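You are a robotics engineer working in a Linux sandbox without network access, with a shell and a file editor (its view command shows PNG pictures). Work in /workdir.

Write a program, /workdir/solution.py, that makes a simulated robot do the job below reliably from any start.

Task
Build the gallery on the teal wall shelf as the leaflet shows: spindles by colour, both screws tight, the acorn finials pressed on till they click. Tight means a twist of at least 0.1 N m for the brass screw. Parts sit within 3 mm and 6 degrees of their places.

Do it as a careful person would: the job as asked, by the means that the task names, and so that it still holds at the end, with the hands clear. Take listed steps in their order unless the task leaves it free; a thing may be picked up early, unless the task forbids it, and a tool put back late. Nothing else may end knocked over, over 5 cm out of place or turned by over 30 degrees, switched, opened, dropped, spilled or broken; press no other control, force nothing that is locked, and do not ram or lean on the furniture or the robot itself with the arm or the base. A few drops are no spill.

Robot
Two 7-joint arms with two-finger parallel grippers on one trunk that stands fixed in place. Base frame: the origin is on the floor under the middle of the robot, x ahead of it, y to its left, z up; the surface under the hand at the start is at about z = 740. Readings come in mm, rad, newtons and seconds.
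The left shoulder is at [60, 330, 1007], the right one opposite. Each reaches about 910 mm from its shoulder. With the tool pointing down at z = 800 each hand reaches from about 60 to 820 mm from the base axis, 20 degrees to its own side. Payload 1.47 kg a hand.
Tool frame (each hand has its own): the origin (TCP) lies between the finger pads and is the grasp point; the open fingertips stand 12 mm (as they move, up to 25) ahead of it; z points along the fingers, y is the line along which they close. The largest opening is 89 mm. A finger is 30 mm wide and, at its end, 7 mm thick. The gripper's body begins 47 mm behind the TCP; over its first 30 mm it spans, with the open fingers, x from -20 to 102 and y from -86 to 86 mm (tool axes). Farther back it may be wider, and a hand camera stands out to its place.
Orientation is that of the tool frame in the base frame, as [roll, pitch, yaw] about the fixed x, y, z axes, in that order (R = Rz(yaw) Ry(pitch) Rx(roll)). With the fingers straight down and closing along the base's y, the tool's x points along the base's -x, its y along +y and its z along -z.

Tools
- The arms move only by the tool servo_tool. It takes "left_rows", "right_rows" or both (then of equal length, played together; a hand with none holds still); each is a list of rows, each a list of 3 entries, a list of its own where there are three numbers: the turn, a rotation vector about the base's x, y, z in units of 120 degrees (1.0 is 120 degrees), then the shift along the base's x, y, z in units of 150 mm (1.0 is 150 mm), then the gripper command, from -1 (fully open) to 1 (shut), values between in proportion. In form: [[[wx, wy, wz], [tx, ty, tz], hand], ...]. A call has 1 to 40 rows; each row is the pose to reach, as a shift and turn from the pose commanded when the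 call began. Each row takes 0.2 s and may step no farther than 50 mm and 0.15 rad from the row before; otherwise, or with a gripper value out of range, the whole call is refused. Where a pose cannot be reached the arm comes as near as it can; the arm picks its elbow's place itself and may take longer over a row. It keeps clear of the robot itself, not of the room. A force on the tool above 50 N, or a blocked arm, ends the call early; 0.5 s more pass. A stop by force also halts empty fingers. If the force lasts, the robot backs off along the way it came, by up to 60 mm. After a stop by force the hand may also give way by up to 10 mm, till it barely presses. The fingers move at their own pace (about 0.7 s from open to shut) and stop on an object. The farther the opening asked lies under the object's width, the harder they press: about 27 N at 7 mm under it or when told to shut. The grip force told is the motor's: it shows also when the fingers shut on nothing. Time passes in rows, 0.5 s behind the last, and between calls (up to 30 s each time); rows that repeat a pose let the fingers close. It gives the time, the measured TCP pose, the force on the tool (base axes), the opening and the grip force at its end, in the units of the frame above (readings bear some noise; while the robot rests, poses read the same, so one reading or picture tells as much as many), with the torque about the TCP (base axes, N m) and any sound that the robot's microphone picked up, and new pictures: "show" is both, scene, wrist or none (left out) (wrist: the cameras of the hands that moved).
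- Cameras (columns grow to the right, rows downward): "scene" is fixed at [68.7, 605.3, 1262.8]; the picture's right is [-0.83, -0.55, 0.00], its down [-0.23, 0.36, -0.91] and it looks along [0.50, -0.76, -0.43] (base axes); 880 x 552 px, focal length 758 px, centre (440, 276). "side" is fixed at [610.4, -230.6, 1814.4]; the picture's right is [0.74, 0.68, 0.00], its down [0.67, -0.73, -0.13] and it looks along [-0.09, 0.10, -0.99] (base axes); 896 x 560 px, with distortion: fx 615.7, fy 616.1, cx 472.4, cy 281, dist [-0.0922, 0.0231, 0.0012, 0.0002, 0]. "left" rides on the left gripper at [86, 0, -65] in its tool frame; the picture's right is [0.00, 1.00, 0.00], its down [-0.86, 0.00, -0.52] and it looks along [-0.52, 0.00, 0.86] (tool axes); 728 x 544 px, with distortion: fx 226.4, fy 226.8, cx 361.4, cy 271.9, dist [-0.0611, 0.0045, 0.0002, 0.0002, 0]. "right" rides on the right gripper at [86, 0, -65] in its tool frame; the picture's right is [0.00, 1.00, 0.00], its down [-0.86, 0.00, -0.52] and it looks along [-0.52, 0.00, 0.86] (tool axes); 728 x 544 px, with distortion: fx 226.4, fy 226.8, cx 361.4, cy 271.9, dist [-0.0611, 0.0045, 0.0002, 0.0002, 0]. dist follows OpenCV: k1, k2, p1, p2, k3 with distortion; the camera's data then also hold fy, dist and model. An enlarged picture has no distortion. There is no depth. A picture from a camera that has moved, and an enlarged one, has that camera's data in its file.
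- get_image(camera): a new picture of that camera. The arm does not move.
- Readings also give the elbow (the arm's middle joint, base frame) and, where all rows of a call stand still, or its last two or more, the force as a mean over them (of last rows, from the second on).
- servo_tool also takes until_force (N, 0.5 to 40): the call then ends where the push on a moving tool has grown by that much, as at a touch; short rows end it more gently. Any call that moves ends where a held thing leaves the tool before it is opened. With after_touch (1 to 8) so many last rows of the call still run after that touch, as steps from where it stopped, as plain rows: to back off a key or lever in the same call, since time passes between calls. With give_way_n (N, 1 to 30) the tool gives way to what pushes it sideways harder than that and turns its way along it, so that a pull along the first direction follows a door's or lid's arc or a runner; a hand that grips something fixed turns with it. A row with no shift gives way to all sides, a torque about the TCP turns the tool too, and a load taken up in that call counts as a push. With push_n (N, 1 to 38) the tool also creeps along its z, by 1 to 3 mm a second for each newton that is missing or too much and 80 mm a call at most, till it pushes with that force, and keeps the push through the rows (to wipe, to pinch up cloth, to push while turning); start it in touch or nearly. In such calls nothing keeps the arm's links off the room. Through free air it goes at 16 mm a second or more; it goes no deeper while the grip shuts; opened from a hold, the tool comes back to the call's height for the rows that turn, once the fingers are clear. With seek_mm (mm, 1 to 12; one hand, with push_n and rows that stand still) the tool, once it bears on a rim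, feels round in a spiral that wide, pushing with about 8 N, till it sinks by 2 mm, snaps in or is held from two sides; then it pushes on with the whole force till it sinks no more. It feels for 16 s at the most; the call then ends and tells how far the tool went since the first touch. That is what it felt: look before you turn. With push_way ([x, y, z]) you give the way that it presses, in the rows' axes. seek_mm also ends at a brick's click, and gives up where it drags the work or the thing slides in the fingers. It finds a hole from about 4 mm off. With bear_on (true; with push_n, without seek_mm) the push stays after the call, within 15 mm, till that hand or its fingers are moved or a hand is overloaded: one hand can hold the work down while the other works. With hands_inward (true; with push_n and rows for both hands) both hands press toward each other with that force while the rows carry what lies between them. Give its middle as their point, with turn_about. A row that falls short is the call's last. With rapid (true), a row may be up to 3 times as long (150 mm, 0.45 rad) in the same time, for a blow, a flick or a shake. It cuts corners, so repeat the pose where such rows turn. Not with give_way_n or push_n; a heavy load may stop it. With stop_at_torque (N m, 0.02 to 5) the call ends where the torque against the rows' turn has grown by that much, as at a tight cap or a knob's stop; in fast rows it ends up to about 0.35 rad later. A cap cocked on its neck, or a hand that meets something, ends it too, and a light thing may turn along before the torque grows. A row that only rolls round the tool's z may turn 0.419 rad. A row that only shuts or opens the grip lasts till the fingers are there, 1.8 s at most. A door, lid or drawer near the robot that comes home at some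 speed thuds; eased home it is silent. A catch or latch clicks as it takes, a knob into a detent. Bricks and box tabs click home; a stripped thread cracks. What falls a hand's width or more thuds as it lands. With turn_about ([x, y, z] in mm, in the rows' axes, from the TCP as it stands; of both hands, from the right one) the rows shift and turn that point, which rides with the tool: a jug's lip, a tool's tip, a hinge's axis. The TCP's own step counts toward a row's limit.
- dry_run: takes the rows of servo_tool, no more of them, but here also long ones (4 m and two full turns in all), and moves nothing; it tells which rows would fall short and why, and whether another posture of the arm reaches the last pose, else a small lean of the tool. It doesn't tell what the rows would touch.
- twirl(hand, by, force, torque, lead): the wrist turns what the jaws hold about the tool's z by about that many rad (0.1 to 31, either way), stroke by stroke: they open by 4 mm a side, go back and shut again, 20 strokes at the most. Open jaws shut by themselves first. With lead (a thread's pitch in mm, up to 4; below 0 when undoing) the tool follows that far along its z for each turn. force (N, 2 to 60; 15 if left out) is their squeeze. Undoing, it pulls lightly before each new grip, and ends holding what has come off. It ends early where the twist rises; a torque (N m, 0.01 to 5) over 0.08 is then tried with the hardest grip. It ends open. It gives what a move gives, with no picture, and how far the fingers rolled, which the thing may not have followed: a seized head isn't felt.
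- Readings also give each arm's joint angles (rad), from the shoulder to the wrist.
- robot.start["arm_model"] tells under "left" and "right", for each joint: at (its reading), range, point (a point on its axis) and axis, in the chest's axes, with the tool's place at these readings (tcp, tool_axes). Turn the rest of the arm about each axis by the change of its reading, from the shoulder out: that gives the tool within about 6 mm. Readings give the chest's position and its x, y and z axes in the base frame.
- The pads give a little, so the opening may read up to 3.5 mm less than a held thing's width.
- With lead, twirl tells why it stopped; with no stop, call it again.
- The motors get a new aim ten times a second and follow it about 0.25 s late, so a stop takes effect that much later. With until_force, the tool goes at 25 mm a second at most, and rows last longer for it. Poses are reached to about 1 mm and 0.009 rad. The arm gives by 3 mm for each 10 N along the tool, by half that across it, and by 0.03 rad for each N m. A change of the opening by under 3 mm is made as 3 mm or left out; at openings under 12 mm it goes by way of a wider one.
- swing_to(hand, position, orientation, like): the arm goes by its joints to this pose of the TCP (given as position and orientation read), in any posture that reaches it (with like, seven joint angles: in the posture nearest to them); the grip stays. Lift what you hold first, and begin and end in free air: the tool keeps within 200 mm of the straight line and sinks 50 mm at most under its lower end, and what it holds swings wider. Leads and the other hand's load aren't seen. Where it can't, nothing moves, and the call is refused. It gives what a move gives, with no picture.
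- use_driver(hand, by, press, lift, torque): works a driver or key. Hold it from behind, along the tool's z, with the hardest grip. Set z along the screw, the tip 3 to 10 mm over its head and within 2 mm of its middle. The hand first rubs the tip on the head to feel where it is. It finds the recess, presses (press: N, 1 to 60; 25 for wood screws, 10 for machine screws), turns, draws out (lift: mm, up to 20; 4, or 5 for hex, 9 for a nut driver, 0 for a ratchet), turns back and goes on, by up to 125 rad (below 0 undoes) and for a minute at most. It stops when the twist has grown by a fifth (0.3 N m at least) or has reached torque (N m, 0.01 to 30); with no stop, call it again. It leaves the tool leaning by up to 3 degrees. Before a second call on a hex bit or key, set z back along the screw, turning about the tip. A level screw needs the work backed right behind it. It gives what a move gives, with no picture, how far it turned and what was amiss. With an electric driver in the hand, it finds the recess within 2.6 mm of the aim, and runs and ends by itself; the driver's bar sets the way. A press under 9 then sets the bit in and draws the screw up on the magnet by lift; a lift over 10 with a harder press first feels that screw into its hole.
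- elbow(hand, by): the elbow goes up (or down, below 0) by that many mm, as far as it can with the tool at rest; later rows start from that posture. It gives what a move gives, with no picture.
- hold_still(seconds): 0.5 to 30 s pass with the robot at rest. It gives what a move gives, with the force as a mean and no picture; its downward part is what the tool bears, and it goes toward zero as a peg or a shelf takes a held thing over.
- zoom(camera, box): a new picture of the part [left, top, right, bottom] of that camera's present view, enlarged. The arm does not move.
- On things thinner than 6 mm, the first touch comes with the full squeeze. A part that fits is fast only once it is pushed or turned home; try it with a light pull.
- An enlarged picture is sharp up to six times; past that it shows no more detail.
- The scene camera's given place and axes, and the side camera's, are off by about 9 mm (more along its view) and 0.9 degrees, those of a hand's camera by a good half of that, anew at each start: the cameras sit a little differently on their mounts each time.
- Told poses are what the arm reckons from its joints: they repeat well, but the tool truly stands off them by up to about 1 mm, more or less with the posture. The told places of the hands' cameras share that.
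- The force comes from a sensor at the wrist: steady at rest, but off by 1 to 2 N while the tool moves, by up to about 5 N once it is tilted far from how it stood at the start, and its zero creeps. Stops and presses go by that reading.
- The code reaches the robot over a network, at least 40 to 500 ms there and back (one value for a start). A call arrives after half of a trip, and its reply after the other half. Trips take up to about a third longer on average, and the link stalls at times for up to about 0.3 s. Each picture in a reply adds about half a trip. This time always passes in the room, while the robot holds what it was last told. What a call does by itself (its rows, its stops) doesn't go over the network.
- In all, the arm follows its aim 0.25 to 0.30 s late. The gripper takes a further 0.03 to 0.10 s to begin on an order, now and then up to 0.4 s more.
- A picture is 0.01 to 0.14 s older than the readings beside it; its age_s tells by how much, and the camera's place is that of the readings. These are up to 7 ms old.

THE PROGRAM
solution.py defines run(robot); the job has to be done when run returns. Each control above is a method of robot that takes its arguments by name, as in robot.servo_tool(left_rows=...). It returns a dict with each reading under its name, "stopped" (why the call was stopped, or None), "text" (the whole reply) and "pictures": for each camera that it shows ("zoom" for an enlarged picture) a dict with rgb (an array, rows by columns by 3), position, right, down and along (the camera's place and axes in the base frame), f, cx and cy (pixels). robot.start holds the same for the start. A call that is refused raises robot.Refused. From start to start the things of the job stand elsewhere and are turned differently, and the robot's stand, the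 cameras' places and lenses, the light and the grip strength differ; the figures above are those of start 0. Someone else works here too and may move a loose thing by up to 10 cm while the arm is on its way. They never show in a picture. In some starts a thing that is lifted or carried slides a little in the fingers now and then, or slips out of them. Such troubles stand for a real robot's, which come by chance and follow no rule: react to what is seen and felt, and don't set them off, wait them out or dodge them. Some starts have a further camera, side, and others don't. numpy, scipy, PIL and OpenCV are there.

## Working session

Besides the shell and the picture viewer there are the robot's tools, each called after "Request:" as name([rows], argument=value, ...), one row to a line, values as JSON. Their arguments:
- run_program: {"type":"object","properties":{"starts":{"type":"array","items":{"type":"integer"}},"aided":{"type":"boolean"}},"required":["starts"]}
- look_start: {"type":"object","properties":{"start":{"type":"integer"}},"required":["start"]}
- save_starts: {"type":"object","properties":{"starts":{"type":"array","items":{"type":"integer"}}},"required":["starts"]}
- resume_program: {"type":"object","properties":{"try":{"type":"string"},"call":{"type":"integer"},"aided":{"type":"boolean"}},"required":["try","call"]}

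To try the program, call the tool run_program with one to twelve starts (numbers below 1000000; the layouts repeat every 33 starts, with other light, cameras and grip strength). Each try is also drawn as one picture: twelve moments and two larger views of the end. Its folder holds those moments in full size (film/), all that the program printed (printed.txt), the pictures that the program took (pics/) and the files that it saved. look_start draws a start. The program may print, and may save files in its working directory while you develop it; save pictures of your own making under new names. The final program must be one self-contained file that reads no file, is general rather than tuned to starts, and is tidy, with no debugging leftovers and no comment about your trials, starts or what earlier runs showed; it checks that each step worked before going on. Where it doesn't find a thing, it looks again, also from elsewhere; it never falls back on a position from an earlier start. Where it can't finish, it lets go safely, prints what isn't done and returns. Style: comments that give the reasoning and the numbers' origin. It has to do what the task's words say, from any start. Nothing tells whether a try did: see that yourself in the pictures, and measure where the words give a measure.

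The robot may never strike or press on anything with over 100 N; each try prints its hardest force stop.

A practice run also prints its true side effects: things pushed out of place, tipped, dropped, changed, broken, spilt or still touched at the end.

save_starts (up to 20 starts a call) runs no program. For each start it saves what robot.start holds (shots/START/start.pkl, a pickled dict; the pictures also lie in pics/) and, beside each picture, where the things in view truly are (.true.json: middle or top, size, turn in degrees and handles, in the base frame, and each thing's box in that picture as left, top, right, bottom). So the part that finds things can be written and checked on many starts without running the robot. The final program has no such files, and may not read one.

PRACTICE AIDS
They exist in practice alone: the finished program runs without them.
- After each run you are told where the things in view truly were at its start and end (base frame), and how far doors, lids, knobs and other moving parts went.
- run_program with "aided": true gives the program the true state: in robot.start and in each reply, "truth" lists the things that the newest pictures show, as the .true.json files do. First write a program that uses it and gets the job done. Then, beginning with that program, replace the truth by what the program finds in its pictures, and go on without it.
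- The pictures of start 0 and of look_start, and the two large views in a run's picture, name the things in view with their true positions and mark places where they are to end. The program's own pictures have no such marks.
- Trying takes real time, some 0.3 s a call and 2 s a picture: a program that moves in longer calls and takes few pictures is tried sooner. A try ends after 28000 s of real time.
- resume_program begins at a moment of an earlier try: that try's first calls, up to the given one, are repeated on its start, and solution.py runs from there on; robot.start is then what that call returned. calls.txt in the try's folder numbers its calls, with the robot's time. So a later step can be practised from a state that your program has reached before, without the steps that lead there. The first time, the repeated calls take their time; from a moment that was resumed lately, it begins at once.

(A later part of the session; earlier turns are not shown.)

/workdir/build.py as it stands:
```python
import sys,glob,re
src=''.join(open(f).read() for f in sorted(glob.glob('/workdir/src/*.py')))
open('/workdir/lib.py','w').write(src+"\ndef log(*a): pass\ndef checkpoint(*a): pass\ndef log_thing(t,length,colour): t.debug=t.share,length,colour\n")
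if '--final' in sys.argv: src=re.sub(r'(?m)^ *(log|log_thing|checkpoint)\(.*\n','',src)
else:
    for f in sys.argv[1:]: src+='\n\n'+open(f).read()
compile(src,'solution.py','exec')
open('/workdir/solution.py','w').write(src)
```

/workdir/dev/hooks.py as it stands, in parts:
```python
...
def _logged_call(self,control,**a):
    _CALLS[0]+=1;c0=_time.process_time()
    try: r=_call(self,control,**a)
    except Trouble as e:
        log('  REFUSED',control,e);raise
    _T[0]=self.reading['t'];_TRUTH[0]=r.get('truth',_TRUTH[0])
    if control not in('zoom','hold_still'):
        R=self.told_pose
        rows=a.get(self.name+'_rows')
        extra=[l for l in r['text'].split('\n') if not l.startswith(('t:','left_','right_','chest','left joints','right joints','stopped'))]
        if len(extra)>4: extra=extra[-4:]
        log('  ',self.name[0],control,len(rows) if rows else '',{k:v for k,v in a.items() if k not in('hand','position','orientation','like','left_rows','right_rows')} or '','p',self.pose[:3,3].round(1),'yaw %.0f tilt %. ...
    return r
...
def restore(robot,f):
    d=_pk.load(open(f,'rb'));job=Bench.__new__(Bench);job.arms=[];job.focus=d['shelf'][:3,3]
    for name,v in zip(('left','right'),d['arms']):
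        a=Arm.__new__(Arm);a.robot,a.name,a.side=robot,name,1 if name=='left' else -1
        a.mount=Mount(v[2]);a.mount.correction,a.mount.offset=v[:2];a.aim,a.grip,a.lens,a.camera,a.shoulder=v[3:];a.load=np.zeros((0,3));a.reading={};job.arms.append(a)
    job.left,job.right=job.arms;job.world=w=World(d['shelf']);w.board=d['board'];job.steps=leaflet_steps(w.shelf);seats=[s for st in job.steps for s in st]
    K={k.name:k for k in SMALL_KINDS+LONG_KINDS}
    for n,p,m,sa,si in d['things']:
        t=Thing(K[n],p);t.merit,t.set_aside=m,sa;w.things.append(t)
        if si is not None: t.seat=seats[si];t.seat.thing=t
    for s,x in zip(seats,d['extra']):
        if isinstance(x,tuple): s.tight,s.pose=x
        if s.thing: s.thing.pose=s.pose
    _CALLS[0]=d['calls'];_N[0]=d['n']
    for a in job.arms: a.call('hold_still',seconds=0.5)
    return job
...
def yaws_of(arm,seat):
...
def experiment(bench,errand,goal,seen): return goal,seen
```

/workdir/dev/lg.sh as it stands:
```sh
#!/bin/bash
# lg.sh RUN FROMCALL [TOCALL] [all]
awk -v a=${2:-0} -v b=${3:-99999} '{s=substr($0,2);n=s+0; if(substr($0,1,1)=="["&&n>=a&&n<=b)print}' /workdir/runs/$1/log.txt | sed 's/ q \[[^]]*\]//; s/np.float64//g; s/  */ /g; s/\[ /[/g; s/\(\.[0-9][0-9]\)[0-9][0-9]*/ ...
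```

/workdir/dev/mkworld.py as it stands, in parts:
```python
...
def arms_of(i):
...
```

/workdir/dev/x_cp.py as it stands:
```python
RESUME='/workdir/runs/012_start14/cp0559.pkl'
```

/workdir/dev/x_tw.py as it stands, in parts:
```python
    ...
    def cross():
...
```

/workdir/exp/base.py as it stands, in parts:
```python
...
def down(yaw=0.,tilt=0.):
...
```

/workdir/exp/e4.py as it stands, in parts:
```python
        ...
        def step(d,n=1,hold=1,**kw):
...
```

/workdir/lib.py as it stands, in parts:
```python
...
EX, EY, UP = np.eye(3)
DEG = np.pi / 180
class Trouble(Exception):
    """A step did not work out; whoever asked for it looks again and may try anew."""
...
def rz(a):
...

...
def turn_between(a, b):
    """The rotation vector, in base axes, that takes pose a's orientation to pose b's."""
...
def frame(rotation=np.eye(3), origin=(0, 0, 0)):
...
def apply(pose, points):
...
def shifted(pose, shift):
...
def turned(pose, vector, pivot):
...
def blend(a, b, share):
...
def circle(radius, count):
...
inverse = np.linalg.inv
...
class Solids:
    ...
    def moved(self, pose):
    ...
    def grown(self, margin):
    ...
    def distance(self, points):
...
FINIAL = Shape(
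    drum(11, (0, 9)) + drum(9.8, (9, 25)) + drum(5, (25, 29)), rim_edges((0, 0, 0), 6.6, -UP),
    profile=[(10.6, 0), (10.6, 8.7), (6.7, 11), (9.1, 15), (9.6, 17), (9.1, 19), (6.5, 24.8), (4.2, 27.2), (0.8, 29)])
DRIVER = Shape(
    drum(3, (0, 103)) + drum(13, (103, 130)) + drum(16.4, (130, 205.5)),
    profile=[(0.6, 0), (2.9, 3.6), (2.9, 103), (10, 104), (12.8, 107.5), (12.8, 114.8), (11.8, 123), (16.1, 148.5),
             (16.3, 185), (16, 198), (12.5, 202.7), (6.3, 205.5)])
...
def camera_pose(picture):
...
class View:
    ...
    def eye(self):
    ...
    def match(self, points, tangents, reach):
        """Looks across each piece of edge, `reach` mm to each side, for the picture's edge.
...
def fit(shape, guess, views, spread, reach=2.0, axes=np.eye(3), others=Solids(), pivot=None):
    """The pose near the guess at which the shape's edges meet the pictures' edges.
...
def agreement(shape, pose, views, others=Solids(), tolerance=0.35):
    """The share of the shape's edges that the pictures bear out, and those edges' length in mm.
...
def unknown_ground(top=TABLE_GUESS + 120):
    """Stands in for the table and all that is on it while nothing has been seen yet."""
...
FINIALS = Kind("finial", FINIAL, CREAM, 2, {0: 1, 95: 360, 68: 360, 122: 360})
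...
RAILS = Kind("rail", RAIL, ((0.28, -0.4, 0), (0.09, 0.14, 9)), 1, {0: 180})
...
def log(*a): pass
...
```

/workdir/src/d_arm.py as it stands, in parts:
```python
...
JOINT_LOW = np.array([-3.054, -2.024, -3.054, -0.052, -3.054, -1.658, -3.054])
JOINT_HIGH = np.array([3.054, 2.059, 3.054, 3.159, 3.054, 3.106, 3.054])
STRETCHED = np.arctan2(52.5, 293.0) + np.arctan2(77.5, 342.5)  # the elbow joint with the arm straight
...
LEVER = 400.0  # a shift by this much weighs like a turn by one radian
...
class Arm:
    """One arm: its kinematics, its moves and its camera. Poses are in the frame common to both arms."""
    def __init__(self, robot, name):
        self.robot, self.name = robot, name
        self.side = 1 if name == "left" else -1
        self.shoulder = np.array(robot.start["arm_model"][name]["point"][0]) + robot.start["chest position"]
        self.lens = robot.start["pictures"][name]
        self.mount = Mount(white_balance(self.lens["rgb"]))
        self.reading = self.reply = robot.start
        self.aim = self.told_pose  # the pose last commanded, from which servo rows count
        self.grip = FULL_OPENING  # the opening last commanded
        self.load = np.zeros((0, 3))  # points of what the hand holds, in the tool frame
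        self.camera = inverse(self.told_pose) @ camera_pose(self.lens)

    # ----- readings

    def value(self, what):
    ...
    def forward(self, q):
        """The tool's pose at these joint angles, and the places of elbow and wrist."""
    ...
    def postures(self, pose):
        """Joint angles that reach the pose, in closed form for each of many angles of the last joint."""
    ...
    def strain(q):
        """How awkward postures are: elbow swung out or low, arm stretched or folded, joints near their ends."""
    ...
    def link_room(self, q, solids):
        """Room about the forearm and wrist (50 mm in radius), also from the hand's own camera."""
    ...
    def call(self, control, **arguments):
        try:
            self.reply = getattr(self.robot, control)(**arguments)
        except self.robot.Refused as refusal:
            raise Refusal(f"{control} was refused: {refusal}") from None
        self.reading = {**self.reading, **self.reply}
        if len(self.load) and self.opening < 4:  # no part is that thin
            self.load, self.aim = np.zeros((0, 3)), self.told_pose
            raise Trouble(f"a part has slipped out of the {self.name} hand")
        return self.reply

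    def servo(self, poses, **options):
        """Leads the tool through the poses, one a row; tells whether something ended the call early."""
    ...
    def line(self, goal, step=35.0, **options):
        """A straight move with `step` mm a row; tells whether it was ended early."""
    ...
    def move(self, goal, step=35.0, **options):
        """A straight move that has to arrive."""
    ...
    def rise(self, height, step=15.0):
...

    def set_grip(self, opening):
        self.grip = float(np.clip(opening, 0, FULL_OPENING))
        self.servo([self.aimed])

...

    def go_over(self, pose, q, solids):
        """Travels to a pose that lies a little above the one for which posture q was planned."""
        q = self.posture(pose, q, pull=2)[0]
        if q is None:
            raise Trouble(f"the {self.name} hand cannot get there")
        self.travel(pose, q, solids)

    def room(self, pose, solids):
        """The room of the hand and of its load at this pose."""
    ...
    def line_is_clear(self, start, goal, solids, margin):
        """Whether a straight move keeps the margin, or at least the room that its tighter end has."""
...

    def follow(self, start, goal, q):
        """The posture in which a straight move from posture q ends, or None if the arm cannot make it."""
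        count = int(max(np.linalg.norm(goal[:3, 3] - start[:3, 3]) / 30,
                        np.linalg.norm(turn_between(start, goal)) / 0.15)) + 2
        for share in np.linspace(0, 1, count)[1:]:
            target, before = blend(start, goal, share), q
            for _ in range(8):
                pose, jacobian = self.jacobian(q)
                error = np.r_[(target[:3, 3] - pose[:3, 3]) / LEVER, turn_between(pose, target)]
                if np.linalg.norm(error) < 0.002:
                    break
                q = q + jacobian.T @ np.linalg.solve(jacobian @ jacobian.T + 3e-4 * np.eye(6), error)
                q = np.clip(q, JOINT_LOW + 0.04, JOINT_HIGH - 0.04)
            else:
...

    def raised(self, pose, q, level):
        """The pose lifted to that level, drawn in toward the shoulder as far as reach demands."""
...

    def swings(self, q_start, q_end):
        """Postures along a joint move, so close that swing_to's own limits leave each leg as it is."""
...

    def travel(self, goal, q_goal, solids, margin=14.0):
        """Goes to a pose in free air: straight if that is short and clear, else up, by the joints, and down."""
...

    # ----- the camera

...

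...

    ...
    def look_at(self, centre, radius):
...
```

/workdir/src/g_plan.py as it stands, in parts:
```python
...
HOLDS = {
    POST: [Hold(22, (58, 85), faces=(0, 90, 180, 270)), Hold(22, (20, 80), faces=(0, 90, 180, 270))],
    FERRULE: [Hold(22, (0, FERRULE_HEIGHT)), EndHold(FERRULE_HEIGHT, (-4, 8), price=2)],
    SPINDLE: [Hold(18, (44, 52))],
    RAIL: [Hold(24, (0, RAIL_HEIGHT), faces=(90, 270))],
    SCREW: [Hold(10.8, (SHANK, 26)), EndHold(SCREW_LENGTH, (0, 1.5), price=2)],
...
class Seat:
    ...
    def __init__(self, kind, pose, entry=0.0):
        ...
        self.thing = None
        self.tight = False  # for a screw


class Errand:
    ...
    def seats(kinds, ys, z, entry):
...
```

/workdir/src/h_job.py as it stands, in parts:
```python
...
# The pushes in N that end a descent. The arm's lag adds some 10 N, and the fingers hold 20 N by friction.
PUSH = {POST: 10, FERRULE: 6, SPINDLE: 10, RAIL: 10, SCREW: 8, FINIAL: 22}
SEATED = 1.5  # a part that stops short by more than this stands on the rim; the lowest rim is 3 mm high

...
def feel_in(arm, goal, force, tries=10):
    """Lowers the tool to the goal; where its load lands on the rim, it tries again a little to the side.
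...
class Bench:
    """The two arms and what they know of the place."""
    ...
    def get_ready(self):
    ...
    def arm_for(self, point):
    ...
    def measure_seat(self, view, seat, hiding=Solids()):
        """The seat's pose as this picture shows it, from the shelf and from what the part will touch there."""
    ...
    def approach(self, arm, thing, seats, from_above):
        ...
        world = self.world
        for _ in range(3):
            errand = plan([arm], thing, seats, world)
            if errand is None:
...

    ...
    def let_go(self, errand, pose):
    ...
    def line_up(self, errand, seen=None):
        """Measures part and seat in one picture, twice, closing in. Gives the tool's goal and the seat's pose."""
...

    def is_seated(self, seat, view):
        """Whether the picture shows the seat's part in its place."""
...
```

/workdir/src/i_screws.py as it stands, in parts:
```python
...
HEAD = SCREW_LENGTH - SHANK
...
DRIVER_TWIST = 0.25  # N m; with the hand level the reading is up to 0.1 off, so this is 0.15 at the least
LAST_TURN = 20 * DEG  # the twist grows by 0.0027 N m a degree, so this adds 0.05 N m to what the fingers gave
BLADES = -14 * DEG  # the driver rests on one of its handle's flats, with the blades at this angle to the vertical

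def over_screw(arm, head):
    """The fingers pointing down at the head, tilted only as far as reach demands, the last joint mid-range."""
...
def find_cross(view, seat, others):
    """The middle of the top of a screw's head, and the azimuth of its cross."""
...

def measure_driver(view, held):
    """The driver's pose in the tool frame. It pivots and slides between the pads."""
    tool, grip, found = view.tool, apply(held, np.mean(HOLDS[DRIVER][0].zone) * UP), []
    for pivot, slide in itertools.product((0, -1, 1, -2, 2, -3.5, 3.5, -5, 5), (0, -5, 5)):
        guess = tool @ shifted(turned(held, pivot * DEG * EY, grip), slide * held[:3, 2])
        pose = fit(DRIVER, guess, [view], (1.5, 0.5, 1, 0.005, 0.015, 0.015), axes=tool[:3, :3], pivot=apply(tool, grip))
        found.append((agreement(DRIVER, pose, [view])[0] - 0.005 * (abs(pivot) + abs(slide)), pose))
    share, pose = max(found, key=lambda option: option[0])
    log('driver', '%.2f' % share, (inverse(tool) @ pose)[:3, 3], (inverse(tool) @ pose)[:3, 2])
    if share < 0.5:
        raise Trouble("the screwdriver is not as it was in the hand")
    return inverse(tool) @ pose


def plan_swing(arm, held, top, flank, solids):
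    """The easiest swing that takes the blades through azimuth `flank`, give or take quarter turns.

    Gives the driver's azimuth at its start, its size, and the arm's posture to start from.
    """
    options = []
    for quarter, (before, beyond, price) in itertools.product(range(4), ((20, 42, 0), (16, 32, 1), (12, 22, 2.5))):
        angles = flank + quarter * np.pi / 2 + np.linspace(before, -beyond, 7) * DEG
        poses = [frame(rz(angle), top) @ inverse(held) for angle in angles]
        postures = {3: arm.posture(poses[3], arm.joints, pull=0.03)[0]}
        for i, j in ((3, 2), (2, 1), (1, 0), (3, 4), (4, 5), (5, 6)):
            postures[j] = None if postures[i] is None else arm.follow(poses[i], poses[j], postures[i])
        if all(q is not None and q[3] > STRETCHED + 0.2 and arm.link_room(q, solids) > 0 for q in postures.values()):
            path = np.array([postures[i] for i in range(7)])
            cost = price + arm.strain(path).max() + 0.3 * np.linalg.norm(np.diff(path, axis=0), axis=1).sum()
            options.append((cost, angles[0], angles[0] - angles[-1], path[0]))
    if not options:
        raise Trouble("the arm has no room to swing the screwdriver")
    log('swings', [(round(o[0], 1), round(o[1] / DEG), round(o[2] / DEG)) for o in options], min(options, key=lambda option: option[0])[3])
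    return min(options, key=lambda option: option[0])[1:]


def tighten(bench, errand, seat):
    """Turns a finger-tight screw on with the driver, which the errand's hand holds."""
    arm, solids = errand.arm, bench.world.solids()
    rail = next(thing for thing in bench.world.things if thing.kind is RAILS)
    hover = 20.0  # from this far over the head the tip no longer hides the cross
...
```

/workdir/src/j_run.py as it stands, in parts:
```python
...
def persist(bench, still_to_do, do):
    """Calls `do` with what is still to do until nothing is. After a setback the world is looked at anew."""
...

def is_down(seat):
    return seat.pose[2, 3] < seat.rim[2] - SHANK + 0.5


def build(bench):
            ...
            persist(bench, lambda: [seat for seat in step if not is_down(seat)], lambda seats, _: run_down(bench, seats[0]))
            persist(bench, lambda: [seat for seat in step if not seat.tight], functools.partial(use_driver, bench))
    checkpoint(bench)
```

```bash
cd /workdir/dev; cat mkworld.py | head -40; cat > t_fol.py <<'E'
from mkworld import *
import re
arms=dict(zip('lr',arms_of(14)))
last={};errs=[]
for run in ('019_start14','012_start14','012_start9'):
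  last={}
  for l in open(f'/workdir/runs/{run}/log.txt'):
    m=re.match(r'\[ *(\d+) .*?\] +([lr]) (\w+) .* q \[([^]]*)\]',l)
    if not m: continue
    q=np.array(m[4].split(),float);a=arms[m[2]]
    if m[3]=='servo_tool' and m[2] in last and np.abs(q-last[m[2]]).max()>0.25 and abs(q[6]-last[m[2]][6])<2:
        q0=last[m[2]];p=a.follow(a.forward(q0)[0],a.forward(q)[0],q0)
        e=np.inf if p is None else np.abs(p-q).max();errs.append(e)
        if e>0.15: print(run,m[1],q0,q,p)
    last[m[2]]=q
print(len(errs),np.percentile(errs,[50,80,95]))
E
python3 t_fol.py
```

```text
import sys,time
sys.path.insert(0,'/workdir/dev')
from ld import *
KINDS={k.name:k for k in SMALL_KINDS+LONG_KINDS}
def world_of(run):
    import os
    f=f'/workdir/runs/{run}/world.pkl'
    if not os.path.exists(f):
        vs=[load(run,n) for n in SV];S=shelf_of(run);w=World(S);w.find_board(vs)
        for k in LONG_KINDS: w.find_long(k,vs,*((apply(S,(330,0,0)),200) if k is LEAFLETS else (apply(S,(0,0,0)),400)))
        w.find_small(vs)
        pickle.dump((w.shelf,w.board,[(t.kind.name,t.pose,t.merit) for t in w.things]),open(f,'wb'))
    S,B,T=pickle.load(open(f,'rb'));w=World(S);w.board=B
    for n,p,m in T:
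        t=Thing(KINDS[n],p);t.merit=m;w.things.append(t)
    return w
def arms_of(i):
    r=types.SimpleNamespace(start=pickle.load(open(f'/workdir/shots/{i}/start.pkl','rb')))
    return [Arm(r,n) for n in('left','right')]
def yt(p): return 'yaw %4.0f tilt %4.0f'%(azimuth(np.cross(p[:3,1],-UP))/DEG,np.arctan2(p[2,0],-p[2,2])/DEG)
79 [0.01 0.01 0.05]
```

```bash
cd /workdir/dev; cat > t_sw.py <<'E'
from mkworld import *
L,R=arms_of(14)
def heldfor(lean):
    ax=np.array([np.sin(lean),0,-np.cos(lean)]);return frame(np.stack([np.cross(EY,ax),EY,ax],1),np.array([0,0,10])-155*ax)
ground=unknown_ground(880)
def best(arm,held,top,a0,size):
    poses=[frame(rz(a),top)@inverse(held) for a in np.linspace(a0,a0-size,5)]
    Q=arm.postures(poses[2]);out=np.inf,None
    if not len(Q): return out
    Q=Q[np.argsort(arm.strain(Q))];tried=[]
    for q in Q:
        if any(np.abs(q-t).max()<0.4 for t in tried): continue
        tried.append(q)
        if len(tried)>14: break
        P={2:q}
        for i,j in((2,1),(1,0),(2,3),(3,4)):
            P[j]=None if P[i] is None else arm.follow(poses[i],poses[j],P[i])
        if all(p is not None and p[3]>STRETCHED+0.2 and arm.link_room(p,ground)>0 for p in P.values()):
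            path=np.array([P[i] for i in range(5)]);c=arm.strain(path).max()+0.5*np.linalg.norm(np.diff(path,axis=0),axis=1).sum()
            if c<out[0]: out=c,path
    return out
for lean in map(float,sys.argv[1:]):
  held=heldfor(lean*DEG)
  for top in [(707,207),(707,159),(707,57),(657,207),(607,207),(557,207),(608,57),(557,7),(707,-63),(707,-263),(557,-263),(557,-63)]:
    row=''
    for a in range(-180,180,10):
        top3=np.r_[top,859.];p=frame(rz(a*DEG),top3)@inverse(held)
        c,_=best(R,held,top3,a*DEG,40*DEG);row+='.' if c==np.inf else str(min(int(c),9))
    print(lean,top,row)
E
time python3 t_sw.py 86 60
```

```text
86.0 (707, 207) ...2222222..........................
86.0 (707, 159) ..22232221..........................
86.0 (707, 57) 21122222212.........................
86.0 (657, 207) ..312222222.........................
86.0 (607, 207) ..1123223211........................
86.0 (557, 207) .311232222112.......................
86.0 (608, 57) 1113322231111......................2
86.0 (557, 7) 11133333311111....................11
86.0 (707, -63) 11322232111.......................21
86.0 (707, -263) 3322331111......................1111
86.0 (557, -263) 24444312111111...............1111111
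86.0 (557, -63) 11343333211111..................2111
60.0 (707, 207) ....11111...........................
60.0 (707, 159) ...1111112..........................
60.0 (707, 57) .1111211112.........................
60.0 (657, 207) ...1112111..........................
60.0 (607, 207) ..2111121112........................
60.0 (557, 207) ..11111111112.......................
60.0 (608, 57) 1111111111111......................1
60.0 (557, 7) 11112221111111...................211
60.0 (707, -63) 11111111111.......................31
60.0 (707, -263) 1111111111......................1111
60.0 (557, -263) 111111111111112.............11111111
60.0 (557, -63) 111111111111112.................1111
real	0m41.466s
user	0m41.511s
sys	0m0.063s
```

```bash
cd /workdir; ls runs | tail -12; W=190 dev/lg.sh 018_start14 0 2000 | tail -42; cat dev/x_dr.py | tail -32
```

```text
011_start9
012_start10
012_start14
012_start7
012_start9
013_start14
014_start14
015_start14
016_start14
017_start14
018_start14
019_start14
663 SWING az -49 False tip [0.91 -0.52 3.11] [('squar', 805.0, 176.0), ('brass', 854.0, -124.0)] T [-0.45 0.14 0.12] 0.09 [-1.9 -0.8 9.3] 33.1 None
665 tip in tool [-151.16 -0.19 19.92] [1. 0. -0.07] 0.78 hole [1.23 -1.55 0.18] tip-hole [0.74 0.71 15.1 ]
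668 r sv 5 {'until_force': 5} p [602.9 -207. 1011.7] yaw -49 tilt 86 w 33.1 28.2 F [-0.5 -0.3 0.7] T [0.07 0.09 0.07] STOP5 force
668 tip at [0.45 -0.14 4.11]
669 r sv 8 {'push_n': 10, 'push_way': [0, 0, -1]} p [607.2 -205.2 1012.2] yaw -72 tilt 86 w 33.1 28.2 F [-1.8 -0.1 10.1] T [-0.14 0.2 0.04] 
675 SWING az -72 False tip [1.03 -0.72 4.61] [('squar', 796.0, 177.0), ('brass', 845.0, -128.0)] T [-0.16 0.2 0.02] 0.03 [-1.8 -0.1 10.1] 33.1 None
675 Q [-0.33 -0.05 0.8 2.41 -2.14 0.98 2.54]
680 tip in tool [-150.98 0.73 22. ] [1. -0. -0.08] 0.78 hole [1.35 -2.25 0.18] tip-hole [2.87 0.2 21.81]
683 tip in tool [-150.6 0.49 19.38] [1. -0. -0.06] 0.79 hole [1.16 -2.02 0.07] tip-hole [-2.04 0.4 9.88]
686 r sv 5 {'until_force': 5} p [600.6 -211.2 1012.3] yaw -18 tilt 86 w 33.1 27.7 F [-0.5 -0.6 0.6] T [-0.05 0.02 0.04] STOP4 force
686 tip at [-0.09 0.13 5.39]
687 r sv 8 {'push_n': 10, 'push_way': [0, 0, -1]} p [602.5 -208.8 1010.7] yaw -41 tilt 87 w 33.1 27.8 F [-1.1 -1.5 8.2] T [-0.27 0.09 -0.03] 
693 SWING az -41 False tip [1.14 -0.98 3.87] [('squar', 796.0, 177.0), ('brass', 845.0, -128.0)] T [-0.3 0.07 -0.08] -0.07 [-1.1 -1.5 8.2] 33.1 None
695 tip in tool [-149.97 0.3 18.22] [1. 0. -0.06] 0.83 hole [1.12 -1.94 0.16] tip-hole [0.67 0.3 14.79]
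698 r sv 5 {'until_force': 5} p [602.7 -207.6 1011.1] yaw -41 tilt 87 w 33.1 27.6 F [-0.3 -0.5 0.7] T [0.05 0.08 0.05] STOP5 force
698 tip at [1.16 0.23 4.93]
699 r sv 8 {'push_n': 10, 'push_way': [0, 0, -1]} p [606.6 -205.4 1011. ] yaw -63 tilt 87 w 33.1 27.6 F [-2.6 -1.7 9.4] T [-0.23 0.33 0.35] 
705 SWING az -63 False tip [1.26 -0.35 4.84] [('squar', 805.0, 177.0), ('brass', 854.0, -139.0)] T [-0.51 0.28 0.18] 0.16 [-2.6 -1.7 9.4] 33.1 None
707 tip in tool [-150.07 0.23 16.23] [1. 0. -0.05] 0.83 hole [1.14 -0.6 0.22] tip-hole [2.41 1.2 13.74]
711 r sv 5 {'until_force': 5} p [605.5 -205.1 1013.5] yaw -63 tilt 87 w 33.1 27.7 F [0. -1.5 0.2] T [-0.15 -0.02 0.15] STOP3 force
711 tip at [0.6 -0.11 7.34]
712 r sv 8 {'push_n': 10, 'push_way': [0, 0, -1]} p [609.3 -202.4 1012. ] yaw -86 tilt 87 w 33.1 28.2 F [0.6 -0.4 9.3] T [-0.14 -0.15 0.08] 
718 SWING az -86 False tip [1.88 2.23 5.81] [('squar', 798.0, 179.0), ('brass', 846.0, -140.0)] T [-0.15 -0.15 0.03] 0.03 [0.6 -0.4 9.3] 33.1 None
718 Q [0.2 0.31 -0.49 2.06 1.67 1.61 -2.34]
720 REFUSED swing_to swing_to was refused: it found no way there; nothing moved
723 REFUSED swing_to swing_to was refused: it found no way there; nothing moved
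728 tip in tool [-148.75 1.63 25.44] [0.99 -0.01 -0.11] 0.80 hole [2.7 -1.31 0.21] tip-hole [1.32 10.97 23.2 ]
731 tip in tool [-147.82 1.57 26.81] [0.99 -0.01 -0.12] 0.79 hole [-0.92 -1.1 0.21] tip-hole [4.91 1.42 10.42]
734 r sv 5 {'until_force': 5} p [603.6 -222.2 1011.7] yaw 72 tilt 83 w 32.9 27.9 F [-1.6 -0.3 1.2] T [0.04 0.02 -0.16] STOP4 force
734 tip at [-0.67 0.76 6.29]
735 r sv 8 {'push_n': 10, 'push_way': [0, 0, -1]} p [601.8 -219.9 1011.2] yaw 49 tilt 84 w 32.9 27.9 F [-1.2 -0.5 9.1] T [0.06 -0.02 -0.03] 
741 SWING az 49 False tip [2.06 0.52 5.81] [('squar', 797.0, 179.0), ('brass', 846.0, -140.0)] T [0.06 0. 0.09] 0.07 [-1.2 -0.5 9.1] 32.9 None
743 tip in tool [-147.77 0.75 23.7 ] [1. -0. -0.1] 0.78 hole [-0.59 -2.15 0.21] tip-hole [-2.16 0.89 15.4 ]
746 r sv 5 {'until_force': 5} p [601.1 -220.8 1011.4] yaw 49 tilt 84 w 32.9 27.5 F [-1. -0.6 0.6] T [-0.05 -0.03 -0.09] STOP3 force
746 tip at [-0.04 0.47 6.54]
747 r sv 8 {'push_n': 10, 'push_way': [0, 0, -1]} p [600.3 -218.1 1011. ] yaw 26 tilt 85 w 32.9 27.3 F [-0.4 -1.2 7.7] T [-0.1 -0.1 -0.01] 
753 SWING az 26 False tip [2.59 0.79 6.24] [('squar', 797.0, 179.0), ('brass', 846.0, -140.0)] T [-0.1 -0.11 0.01] -0.00 [-0.4 -1.2 7.7] 32.9 None
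755 tip in tool [-148.33 -0.38 20.26] [1. 0. -0.08] 0.78 hole [1.22 -0.52 0.21] tip-hole [-1.69 -0.49 15.14]
758 r sv 5 {'until_force': 5} p [602.2 -216.5 1011. ] yaw 26 tilt 86 w 32.9 28.4 F [-0.9 -0.2 0.4] T [0.02 0.03 0. ] STOP3 force
758 tip at [1.99 0.46 6.13]
759 r sv 8 {'push_n': 10, 'push_way': [0, 0, -1]} p [602.6 -216.8 1010.6] yaw 14 tilt 86 w 32.9 28.1 F [-1.2 -1.1 8.4] T [-0.13 0.01 -0.02] ['right hand out of reach, approached as far as th
765 SWING az 14 False tip [3.65 -1.83 5.77] [('squar', 797.0, 179.0), ('brass', 846.0, -140.0)] T [-0.14 -0.02 -0.05] 0.0 [-1.2 -1.1 8.4] 32.9 None
    home=drv.pose;held=job.pick(errand);log('HELD',held,arm.opening)
    goal=tool_for(dseat.pose,DRIVER,held,errand.place)
    tip=dseat.pose[:3,3]
    radial=azimuth(tip-arm.shoulder)
    def swing(by,step,**o):
        s=arm.aimed;n=int(round(abs(by)/step));c=(s@held)[:3,3]
        st=arm.servo([turned(s,by*(i+1)/n*UP,c) for i in range(n)],**o)
        return st,turn_between(s,arm.pose)[2]
    def locate():
        nonlocal held
        view=arm.look(np.vstack([apply(arm.pose@held,[(0,0,0),(0,0,118)]),tip+circle(25,8)]));F=[]
        grip=apply(held,(0,0,155))
        for piv in np.arange(-3,3.1,1)*DEG:
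            g=turned(held,piv*EY,grip)
            p=fit(DRIVER,view.tool@g,[view],(1.5,.5,1,.005,.015,.015),2,axes=view.tool[:3,:3],pivot=apply(view.tool,grip));F.append((agreement(DRIVER,p,[view])[0]-0.3*abs(piv),p))
        sh,p=max(F,key=lambda f:f[0]);held=inverse(view.tool)@p
        R=world.shelf@frame(origin=(0,0,70));err=fit(RAIL,R,[view],(2,2,.4,.003,.003,.005),3,pivot=head,others=DRIVER.solids.moved(p));hh=apply(err,(0,-135,16))
        log('tip in tool',held[:3,3],held[:3,2],'%.2f'%sh,'hole',hh-h,'tip-hole',p[:3,3]-hh);return hh
    for a0 in (-15,-30,60):
        goal=turned(goal,(radial+a0*DEG-azimuth(goal[:3,2]))*UP,tip)
        over=shifted(goal,20*UP);q=arm.posture(over)[0];log('Q',q)
        arm.travel(over,q,world.solids())
        for piece in range(3):
            for gap in (8,4)[piece>0:]:
                hh=locate()
                goal=tool_for(frame(origin=hh+1.5*UP),DRIVER,held,arm.aimed);arm.move(shifted(goal,gap*UP),6)
            arm.call('hold_still',seconds=1)
            arm.line(shifted(goal,-6*UP),2,until_force=5);log('tip at',(arm.pose@held)[:3,3]-hh)
            st,by=swing(-0.4,0.05,push_n=10,push_way=[0,0,-1]);T=arm.value('ft_torque');F=arm.value('wrist_force');at=(arm.pose@held)[:3,3]-hh
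            arm.look_at(tip,12);T2=arm.value('ft_torque')
            arm.aim=arm.told_pose;arm.move(shifted(arm.aimed,8*UP));arm.look_at(tip,12)
            log('SWING az %.0f'%(azimuth(arm.pose[:3,2])/DEG),st,'tip',at,yaws(),'T',T-arm.value('ft_torque'),T2[2]-arm.value('ft_torque')[2],F,arm.opening,arm.reading.get('heard'))
```

```bash
cd /workdir; python3 - <<'E'
s=open('src/d_arm.py').read()
old=s[s.index("    def follow(self, start, goal, q):"):s.index("    def raised(self")]
new='''    def trace(self, start, goal, q):
        """The postures along a straight move from posture q, or None if the arm cannot make it.

        The robot leads the tool with the least motion of the joints, and so does this.
        """
        count = int(max(np.linalg.norm(goal[:3, 3] - start[:3, 3]) / 30,
                        np.linalg.norm(turn_between(start, goal)) / 0.15)) + 2
        path = [q]
        for share in np.linspace(0, 1, count)[1:]:
            target = blend(start, goal, share)
            for _ in range(8):
                pose, jacobian = self.jacobian(q)
                error = np.r_[(target[:3, 3] - pose[:3, 3]) / LEVER, turn_between(pose, target)]
                if np.linalg.norm(error) < 0.002:
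                    break
                q = q + jacobian.T @ np.linalg.solve(jacobian @ jacobian.T + 3e-4 * np.eye(6), error)
                q = np.clip(q, JOINT_LOW + 0.04, JOINT_HIGH - 0.04)
            else:
                return None
            if np.abs(q - path[-1]).max() > 0.7:  # too near a singular posture
                return None
            path.append(q)
        return path

    def follow(self, start, goal, q):
        path = self.trace(start, goal, q)
        return None if path is None else path[-1]

'''
s=s.replace(old,new)
old=s[s.index("    def travel(self, goal"):s.index("    # ----- the camera")]
new='''    def travel(self, goal, q_goal, solids, margin=14.0, insist=False):
        """Goes to a pose in free air by the lowest way: up, across in a line or by the joints, and down.

        A line may end in another posture than the one given, if that is about as easy and none insists.
        """
        def line_serves(a, b, q, q_wanted, gap):
            path = self.trace(a, b, q)
            if path is None or np.abs(np.diff(path, axis=0)).max() > 0.4:
                return False
            easy = not insist and self.strain(path[-1])[0] < self.strain(q_wanted)[0] + 0.5
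            return ((easy or np.abs(path[-1] - q_wanted).max() < 0.25)
                    and all(self.link_room(q, solids) > 0 for q in path[1:]) and self.line_is_clear(a, b, solids, gap))

        start, q_start = self.aimed, self.joints
        if np.linalg.norm(goal[:3, 3] - start[:3, 3]) < 200 and line_serves(start, goal, q_start, q_goal, margin):
            return self.move(goal)
        for level in min(start[2, 3], goal[2, 3]) + np.array([0, 25, 50, 80, 110, 150, 200, 260]):
            (up, q_up), (over, q_over) = self.raised(start, q_start, level), self.raised(goal, q_goal, level)
            if up is None or over is None or min(self.room(up, solids), self.room(over, solids)) < margin:
                continue
            straight = line_serves(up, over, q_up, q_over, margin)
            path = np.linspace(q_up, q_over, int(np.abs(q_over - q_up).max() / 0.05) + 3)
            if ((straight or all(self.room(self.forward(q)[0], solids) > margin and self.link_room(q, solids) > 0
                                 for q in path))
                    and self.line_is_clear(start, up, solids, 4) and self.line_is_clear(over, goal, solids, 4)):
                if up is not start:
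                    self.move(up)
                if straight:
                    self.move(over)
                else:
                    for q in self.swings(q_up, q_over):
                        self.swing(q)
                return None if over is goal else self.move(goal)
        raise Trouble(f"no free way for the {self.name} hand")

'''
s=s.replace(old,new)
s=s.replace('''    def go_over(self, pose, q, solids):''','''    def go_over(self, pose, q, solids, **options):''').replace('''        self.travel(pose, q, solids)

    def room(''','''        self.travel(pose, q, solids, **options)

    def room(''')
s=s.replace('''        self.reading = {**self.reading, **self.reply}
''','''        self.reading = {**self.reading, **self.reply}
        self.clicks += any(sound in str(self.reply.get("heard")) for sound in ("snap", "click"))
''').replace('''        self.camera = inverse(self.told_pose) @ camera_pose(self.lens)
''','''        self.camera = inverse(self.told_pose) @ camera_pose(self.lens)
        self.clicks = 0  # how many have been heard during this arm's moves
''')
s=s.replace('''    def set_grip(self, opening):''','''    def press(self, force):
        """Bears down with that force for three seconds; the arm gives too much to press by distance."""
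        self.servo([self.aimed] * 15, push_n=force, push_way=[0, 0, -1])

    def set_grip(self, opening):''')
open('src/d_arm.py','w').write(s)

s=open('src/i_screws.py').read()
old=s[s.index("def measure_driver("):]
new='''def measure_driver(view, held):
    """The driver's pose in the tool frame. It pivots between the pads; a slide is told by touch instead."""
    tool, grip, found = view.tool, apply(held, np.mean(HOLDS[DRIVER][0].zone) * UP), []
    for pivot in (0, -1, 1, -2, 2, -3.5, 3.5, -5, 5):
        guess = tool @ turned(held, pivot * DEG * EY, grip)
        pose = fit(DRIVER, guess, [view], (0.05, 0.4, 0.3, 0.005, 0.015, 0.015), axes=tool[:3, :3], pivot=apply(tool, grip))
        found.append((agreement(DRIVER, pose, [view])[0] - 0.005 * abs(pivot), pose))
    share, pose = max(found, key=lambda option: option[0])
    log('driver', '%.2f' % share, (inverse(tool) @ pose)[:3, 3], (inverse(tool) @ pose)[:3, 2])
    return inverse(tool) @ pose if share > 0.4 else held


def plan_swing(arm, held, top, flanks, solids):
    """The easiest swing that takes the blades through one of the azimuths `flanks`.

    Gives the driver's azimuth at its start, its size, and the arm's posture to start from.
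    """
    best = np.inf, None
    for (before, beyond, price), flank in itertools.product(((18, 27, 0), (12, 20, 1), (8, 14, 2.5), (25, 12, 3)), flanks):
        start, size = flank + before * DEG, (before + beyond) * DEG
        poses = [frame(rz(angle), top) @ inverse(held) for angle in np.linspace(start, start - size, 5)]
        postures, tried = arm.postures(poses[0]), []
        costs = price + arm.strain(postures) + 0.1 * np.linalg.norm(postures - arm.joints, axis=1)
        for cost, q in sorted(zip(costs, postures), key=lambda option: option[0]):
            if cost < best[0] and all(np.abs(q - other).max() > 0.3 for other in tried):
                tried.append(q)
                path = [q]
                for a, b in zip(poses, poses[1:]):
                    path.append(None if path[-1] is None else arm.follow(a, b, path[-1]))
                if all(q is not None and q[3] > STRETCHED + 0.2 and arm.link_room(q, solids) > 0 for q in path):
                    cost += np.ptp(arm.strain(path)) + 0.5 * np.linalg.norm(np.diff(path, axis=0), axis=1).sum()
                    best = min(best, (cost, (start, size, q)), key=lambda option: option[0])
    if best[1] is None:
        raise Trouble("the arm has no room to swing the screwdriver")
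    log('swing', '%.1f %.0f %.0f' % (best[0], best[1][0] / DEG, best[1][1] / DEG), best[1][2])
    return best[1]


def tighten(bench, errand, seat):
    """Turns a finger-tight screw on with the driver, which the errand's hand holds."""
    arm, solids = errand.arm, bench.world.solids()
    rail = next(thing for thing in bench.world.things if thing.kind is RAILS)
    hover = 20.0  # from this far over the head the tip no longer hides the cross

    def with_tip_at(point, angle):
        return frame(rz(angle), point) @ inverse(errand.held)

    def look():
        view = arm.look(np.vstack([apply(arm.pose @ errand.held, [(0, 0, 0), (0, 0, 118)]), seat.rim + circle(25, 8)]))
        errand.held = measure_driver(view, errand.held)
        return find_cross(view, seat, rail.solids + DRIVER.solids.moved(view.tool @ errand.held))

    def swing(by, lift=0.0, **options):
        start, count = arm.aimed, int(abs(by) / 0.05) + 1
        tip = (start @ errand.held)[:3, 3]
        return arm.servo([shifted(turned(start, by * share * UP, tip), lift * share * UP)
                          for share in np.arange(1, count + 1) / count], **options)

    def go_to_start(top, flanks):
        angle, size, q = plan_swing(arm, errand.held, top, flanks, solids)
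        arm.go_over(with_tip_at(top + hover * UP, angle), q, solids, insist=True)
        return angle, size

    go_to_start(seat.rim + HEAD * UP, np.arange(12) * 30 * DEG)
    top, cross = look()
    gained, blades = 0.0, BLADES
    for _ in range(6):
        angle, size = go_to_start(top, cross + blades + np.arange(4) * np.pi / 2)
        top, _ = look()
        arm.move(with_tip_at(top + 12 * UP, angle), 6)
        arm.line(with_tip_at(top - 12 * UP, angle), 2, until_force=4)
        slid = ((arm.pose @ errand.held)[:3, 3] - top)[2] + TIP_DEPTH
        log('tip at', (arm.pose @ errand.held)[:3, 3] - top)
        stopped = swing(-size, push_n=8, push_way=[0, 0, -1], stop_at_torque=DRIVER_TWIST) and "torque" in arm.reply["stopped"]
        log('swung', arm.reply['stopped'], (arm.pose @ errand.held)[:3, 3] - top, arm.value('ft_torque'), arm.value('wrist_force'))
        # The posts stand loose in the shelf, and a tip that still bears on the slots would lift the gallery.
        swing(8 * DEG)
        swing(-3 * DEG, lift=5.0)
        log('lifted', arm.value('ft_torque'), arm.value('wrist_force'), yaws_of(arm, seat))
        if abs(slid) > TIP_DEPTH + 1:
            errand.held = errand.held @ frame(origin=-slid * UP)
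        arm.rise(hover - 3, 6)
        top, now = look()
        turn_on = (cross - now + 15 * DEG) % (np.pi / 2) - 15 * DEG
        cross, gained = now, gained + turn_on
        log('TURNED', turn_on / DEG, gained / DEG, stopped, yaws_of(arm, seat))
        if gained > (LAST_TURN if stopped else 4 * LAST_TURN):
            seat.tight = True
            return
        if turn_on < 4 * DEG and not stopped:  # the handle may have rolled on to its next flat
            blades += 30 * DEG
    raise Trouble("the screwdriver does not turn a screw")
'''
s=s.replace(old,new)
s=s.replace('''LAST_TURN = 20 * DEG  # the twist grows by 0.0027 N m a degree, so this adds 0.05 N m to what the fingers gave
''','''LAST_TURN = 9 * DEG  # the least that the driver must be seen to add; the cross is read to about 3 degrees
TIP_DEPTH = 1.5  # how far the driver's tip sinks into the recess
''')
open('src/i_screws.py','w').write(s)

s=open('src/h_job.py').read()
old=s[s.index("        for _ in range(3):\n            goal, seen = self.line_up"):s.index("    def is_seated")]
new='''        clicks = arm.clicks
        for _ in range(3):
            goal, seen = self.line_up(errand, seen)
            goal, seen = experiment(self, errand, goal, seen)
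            if shape is FINIAL:  # its socket is a millimetre wider all round than the screw's head
                arm.line(shifted(goal, -3 * UP), 2, until_force=PUSH[shape])
                arm.press(FINIAL_PRESS)
                break
            short = feel_in(arm, goal, PUSH[shape])
            if short < SEATED:
                break
            arm.rise(seat.entry + 6 - short)
        else:
            raise Trouble(f"the {seat.kind.name} does not go in")
        log('INSERTED', seat.kind.name, (arm.pose @ errand.held)[:3, 3] - seen[:3, 3], arm.value('wrist_force'), arm.reply.get('heard'))
        seat.thing, errand.thing.seat, seat.fast = errand.thing, seat, shape is FINIAL and arm.clicks > clicks
        self.let_go(errand, seat.pose)
        self.is_seated(seat, arm.look(np.vstack([errand.thing.core, seat.rim + circle(35, 8)])))

'''
s=s.replace(old,new)
s=s.replace("FINIAL: 22}\n","FINIAL: 5}\nFINIAL_PRESS = 18  # N; a finial clicks at 13 to 15\n")
open('src/h_job.py','w').write(s)

s=open('src/g_plan.py').read()
s=s.replace("        self.tight = False  # for a screw\n","        self.fast = False  # whether its screw is tight or its finial has clicked\n")
open('src/g_plan.py','w').write(s)
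s=open('src/i_screws.py').read().replace("seat.tight","seat.fast");open('src/i_screws.py','w').write(s)
s=open('dev/hooks.py').read().replace("s.tight","s.fast").replace("a.reading={};","a.reading={};a.clicks=0;");open('dev/hooks.py','w').write(s)

s=open('src/j_run.py').read().replace("seat.tight","seat.fast")
s=s.replace('''def is_down(seat):''','''def press_home(bench, seat):
    """Presses on the tip of a finial that slid in the fingers before it clicked."""
    tip = apply(seat.pose, FINIAL.high * UP)
    arm, solids = bench.arm_for(tip), bench.world.solids()
    pose, q = over_screw(arm, tip)
    arm.set_grip(35)
    arm.travel(*arm.raised(pose, q, pose[2, 3] + 20), solids)
    shift = bench.measure_seat(arm.look_at(seat.rim, 45), seat, seat.thing.solids.grown(0.5))[:3, 3] - seat.pose[:3, 3]
    clicks = arm.clicks
    arm.set_grip(0)
    arm.move(shifted(pose, shift + 10 * UP))
    arm.line(shifted(pose, shift - 3 * UP), 2, until_force=4)
    log('tip touched', arm.pose[:3, 3] - pose[:3, 3] - shift)
    arm.press(30)
    log('pressed', arm.pose[:3, 3] - pose[:3, 3] - shift, arm.value('wrist_force'), arm.reply.get('heard'))
    seat.fast = arm.clicks > clicks
    arm.rise(20)
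    arm.set_grip(35)
    bench.is_seated(seat, arm.look_at(seat.rim + 10 * UP, 45))
    if not seat.fast:
        raise Trouble("a finial does not click")


def is_down(seat):''')
s=s.replace('''functools.partial(use_driver, bench))
''','''functools.partial(use_driver, bench))
        if step[0].kind is FINIALS:
            persist(bench, lambda: [seat for seat in step if not seat.fast], lambda seats, _: press_home(bench, seats[0]))
''')
open('src/j_run.py','w').write(s)
E
cat > dev/main.py <<'E'
def run(robot):
    job=Bench(robot)
    try:
        job.get_ready();build(job)
    except Trouble as t:
        log('FAILED',t);print('FAILED',t)
    except Exception:
        import traceback;log('CRASH',traceback.format_exc());print(traceback.format_exc()[-600:])
E
cat > dev/x_res.py <<'E'
def run(robot):
    job=restore(robot,RESUME)
    try: build(job)
    except Trouble as t:
        log('FAILED',t);print('FAILED',t)
    except Exception:
        import traceback;log('CRASH',traceback.format_exc());print(traceback.format_exc()[-600:])
E
cat > dev/res.sh <<'E'
#!/bin/bash
# res.sh RUN CALL [extra dev files]
cd /workdir; echo "RESUME='/workdir/runs/$1/cp$(printf %04d $2).pkl'" > dev/x_cp.py; shift; shift; python3 build.py dev/hooks.py dev/x_res.py dev/x_cp.py "$@"
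E
chmod +x dev/res.sh; ls runs/019_start14/cp*; head -5 runs/019_start14/calls.txt; sed -n '555,565p' runs/019_start14/calls.txt | cut -c1-120; tail -2 runs/019_start14/calls.txt | cut -c1-120; dev/res.sh 019_start14 762
```

```text
runs/019_start14/cp0561.pkl
runs/019_start14/cp0661.pkl
runs/019_start14/cp0762.pkl
runs/019_start14/cp0773.pkl
runs/019_start14/cp0852.pkl
runs/019_start14/cp0875.pkl
runs/019_start14/cp0902.pkl
runs/019_start14/cp0929.pkl
runs/019_start14/cp0996.pkl
runs/019_start14/cp1023.pkl
runs/019_start14/cp1056.pkl
1 2.5 s swing_to
2 4.8 s swing_to
3 7.9 s swing_to
4 9.1 s hold_still
5 9.3 s zoom
555 841.0 s zoom
556 842.5 s servo_tool
557 843.6 s servo_tool
558 844.8 s hold_still
559 845.0 s zoom
560 846.2 s hold_still
561 847.4 s hold_still
562 848.5 s servo_tool
563 850.0 s servo_tool
564 853.7 s swing_to
565 855.1 s servo_tool
1050 1575.5 s hold_still
1051 1575.6 s zoom
```

```bash
cd /workdir; python3 - <<'E'
s=open('dev/hooks.py').read()
s=s.replace("        log('  REFUSED',control,e);raise","        _CALLS[0]-=isinstance(e,Refusal);log('  REFUSED',control,e);raise")
open('dev/hooks.py','w').write(s)
E
dev/res.sh 019_start14 762
```

```text
(no output)
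```

Request:
resume_program(try="019_start14", call=762, aided=true)

```text
start 14: the program ran to its end; ended at 1731 s after 411 calls; force stops 0; side effects: none; picture: runs/020_start14/film.png
truly, at the start (base frame, mm): china ferrule middle [434.0, -418.0, 756.0], turned 138.0 degrees; blue spindle middle [515.0, 217.0, 796.0], turned -90.0 degrees; china ferrule middle [514.0, -389.0, 756.0], turned -10.0 degrees; orange spindle middle [585.0, 247.0, 796.0], turned -90.0 degrees; china ferrule middle [430.0, -150.0, 756.0], turned -123.0 degrees; yellow spindle middle [515.0, 272.0, 796.0], turned -90.0 degrees; china ferrule middle [462.0, -516.0, 747.0], turned 132.0 degrees; orange spindle middle [515.0, 162.0, 796.0], turned -90.0 degrees; china ferrule middle [421.0, -281.0, 756.0], turned 65.0 degrees; blue spindle middle [585.0, 192.0, 796.0], turned -90.0 degrees; oak gallery rail middle [491.0, -37.0, 757.0], turned 95.0 degrees; square post middle [619.0, 310.0, 791.0], turned 140.0 degrees; square post middle [765.0, -125.0, 782.0], turned 156.0 degrees; brass screw middle [546.0, -313.0, 753.0], turned -118.0 degrees; acorn finial middle [543.0, -449.0, 759.0], turned -173.0 degrees; brass screw middle [651.0, -385.0, 753.0], turned 18.0 degrees
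truly, at the end (base frame, mm): china ferrule middle [609.0, 11.0, 773.0], turned -150.0 degrees; blue spindle middle [609.0, -165.0, 800.0], turned -43.0 degrees; china ferrule middle [609.0, -165.0, 773.0], turned 7.0 degrees; orange spindle middle [609.0, -33.0, 800.0], turned -135.0 degrees; china ferrule middle [609.0, -121.0, 773.0], turned -69.0 degrees; yellow spindle middle [609.0, -77.0, 800.0], turned -105.0 degrees; china ferrule middle [609.0, -34.0, 773.0], turned -35.0 degrees; orange spindle middle [609.0, -121.0, 800.0], turned -107.0 degrees; china ferrule middle [609.0, -77.0, 773.0], turned 170.0 degrees; blue spindle middle [609.0, 11.0, 800.0], turned -165.0 degrees; oak gallery rail middle [610.0, -77.0, 847.0], turned 90.0 degrees; square post middle [609.0, 58.0, 796.0], turned 176.0 degrees; square post middle [608.0, -212.0, 796.0], turned 177.0 degrees; brass screw middle [608.0, -212.0, 845.0], turned -124.0 degrees; acorn finial middle [609.0, -212.0, 870.0], turned 166.0 degrees; brass screw middle [609.0, 58.0, 845.0], turned 134.0 degrees
Setback: the screwdriver is not under the fingers
Setback: the screwdriver is not under the fingers
Setback: the screwdriver is not under the fingers
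Setback: the screwdriver is not under the fingers
Setback: the screwdriver is not under the fingers
Setback: the screwdriver does not turn a screw
```

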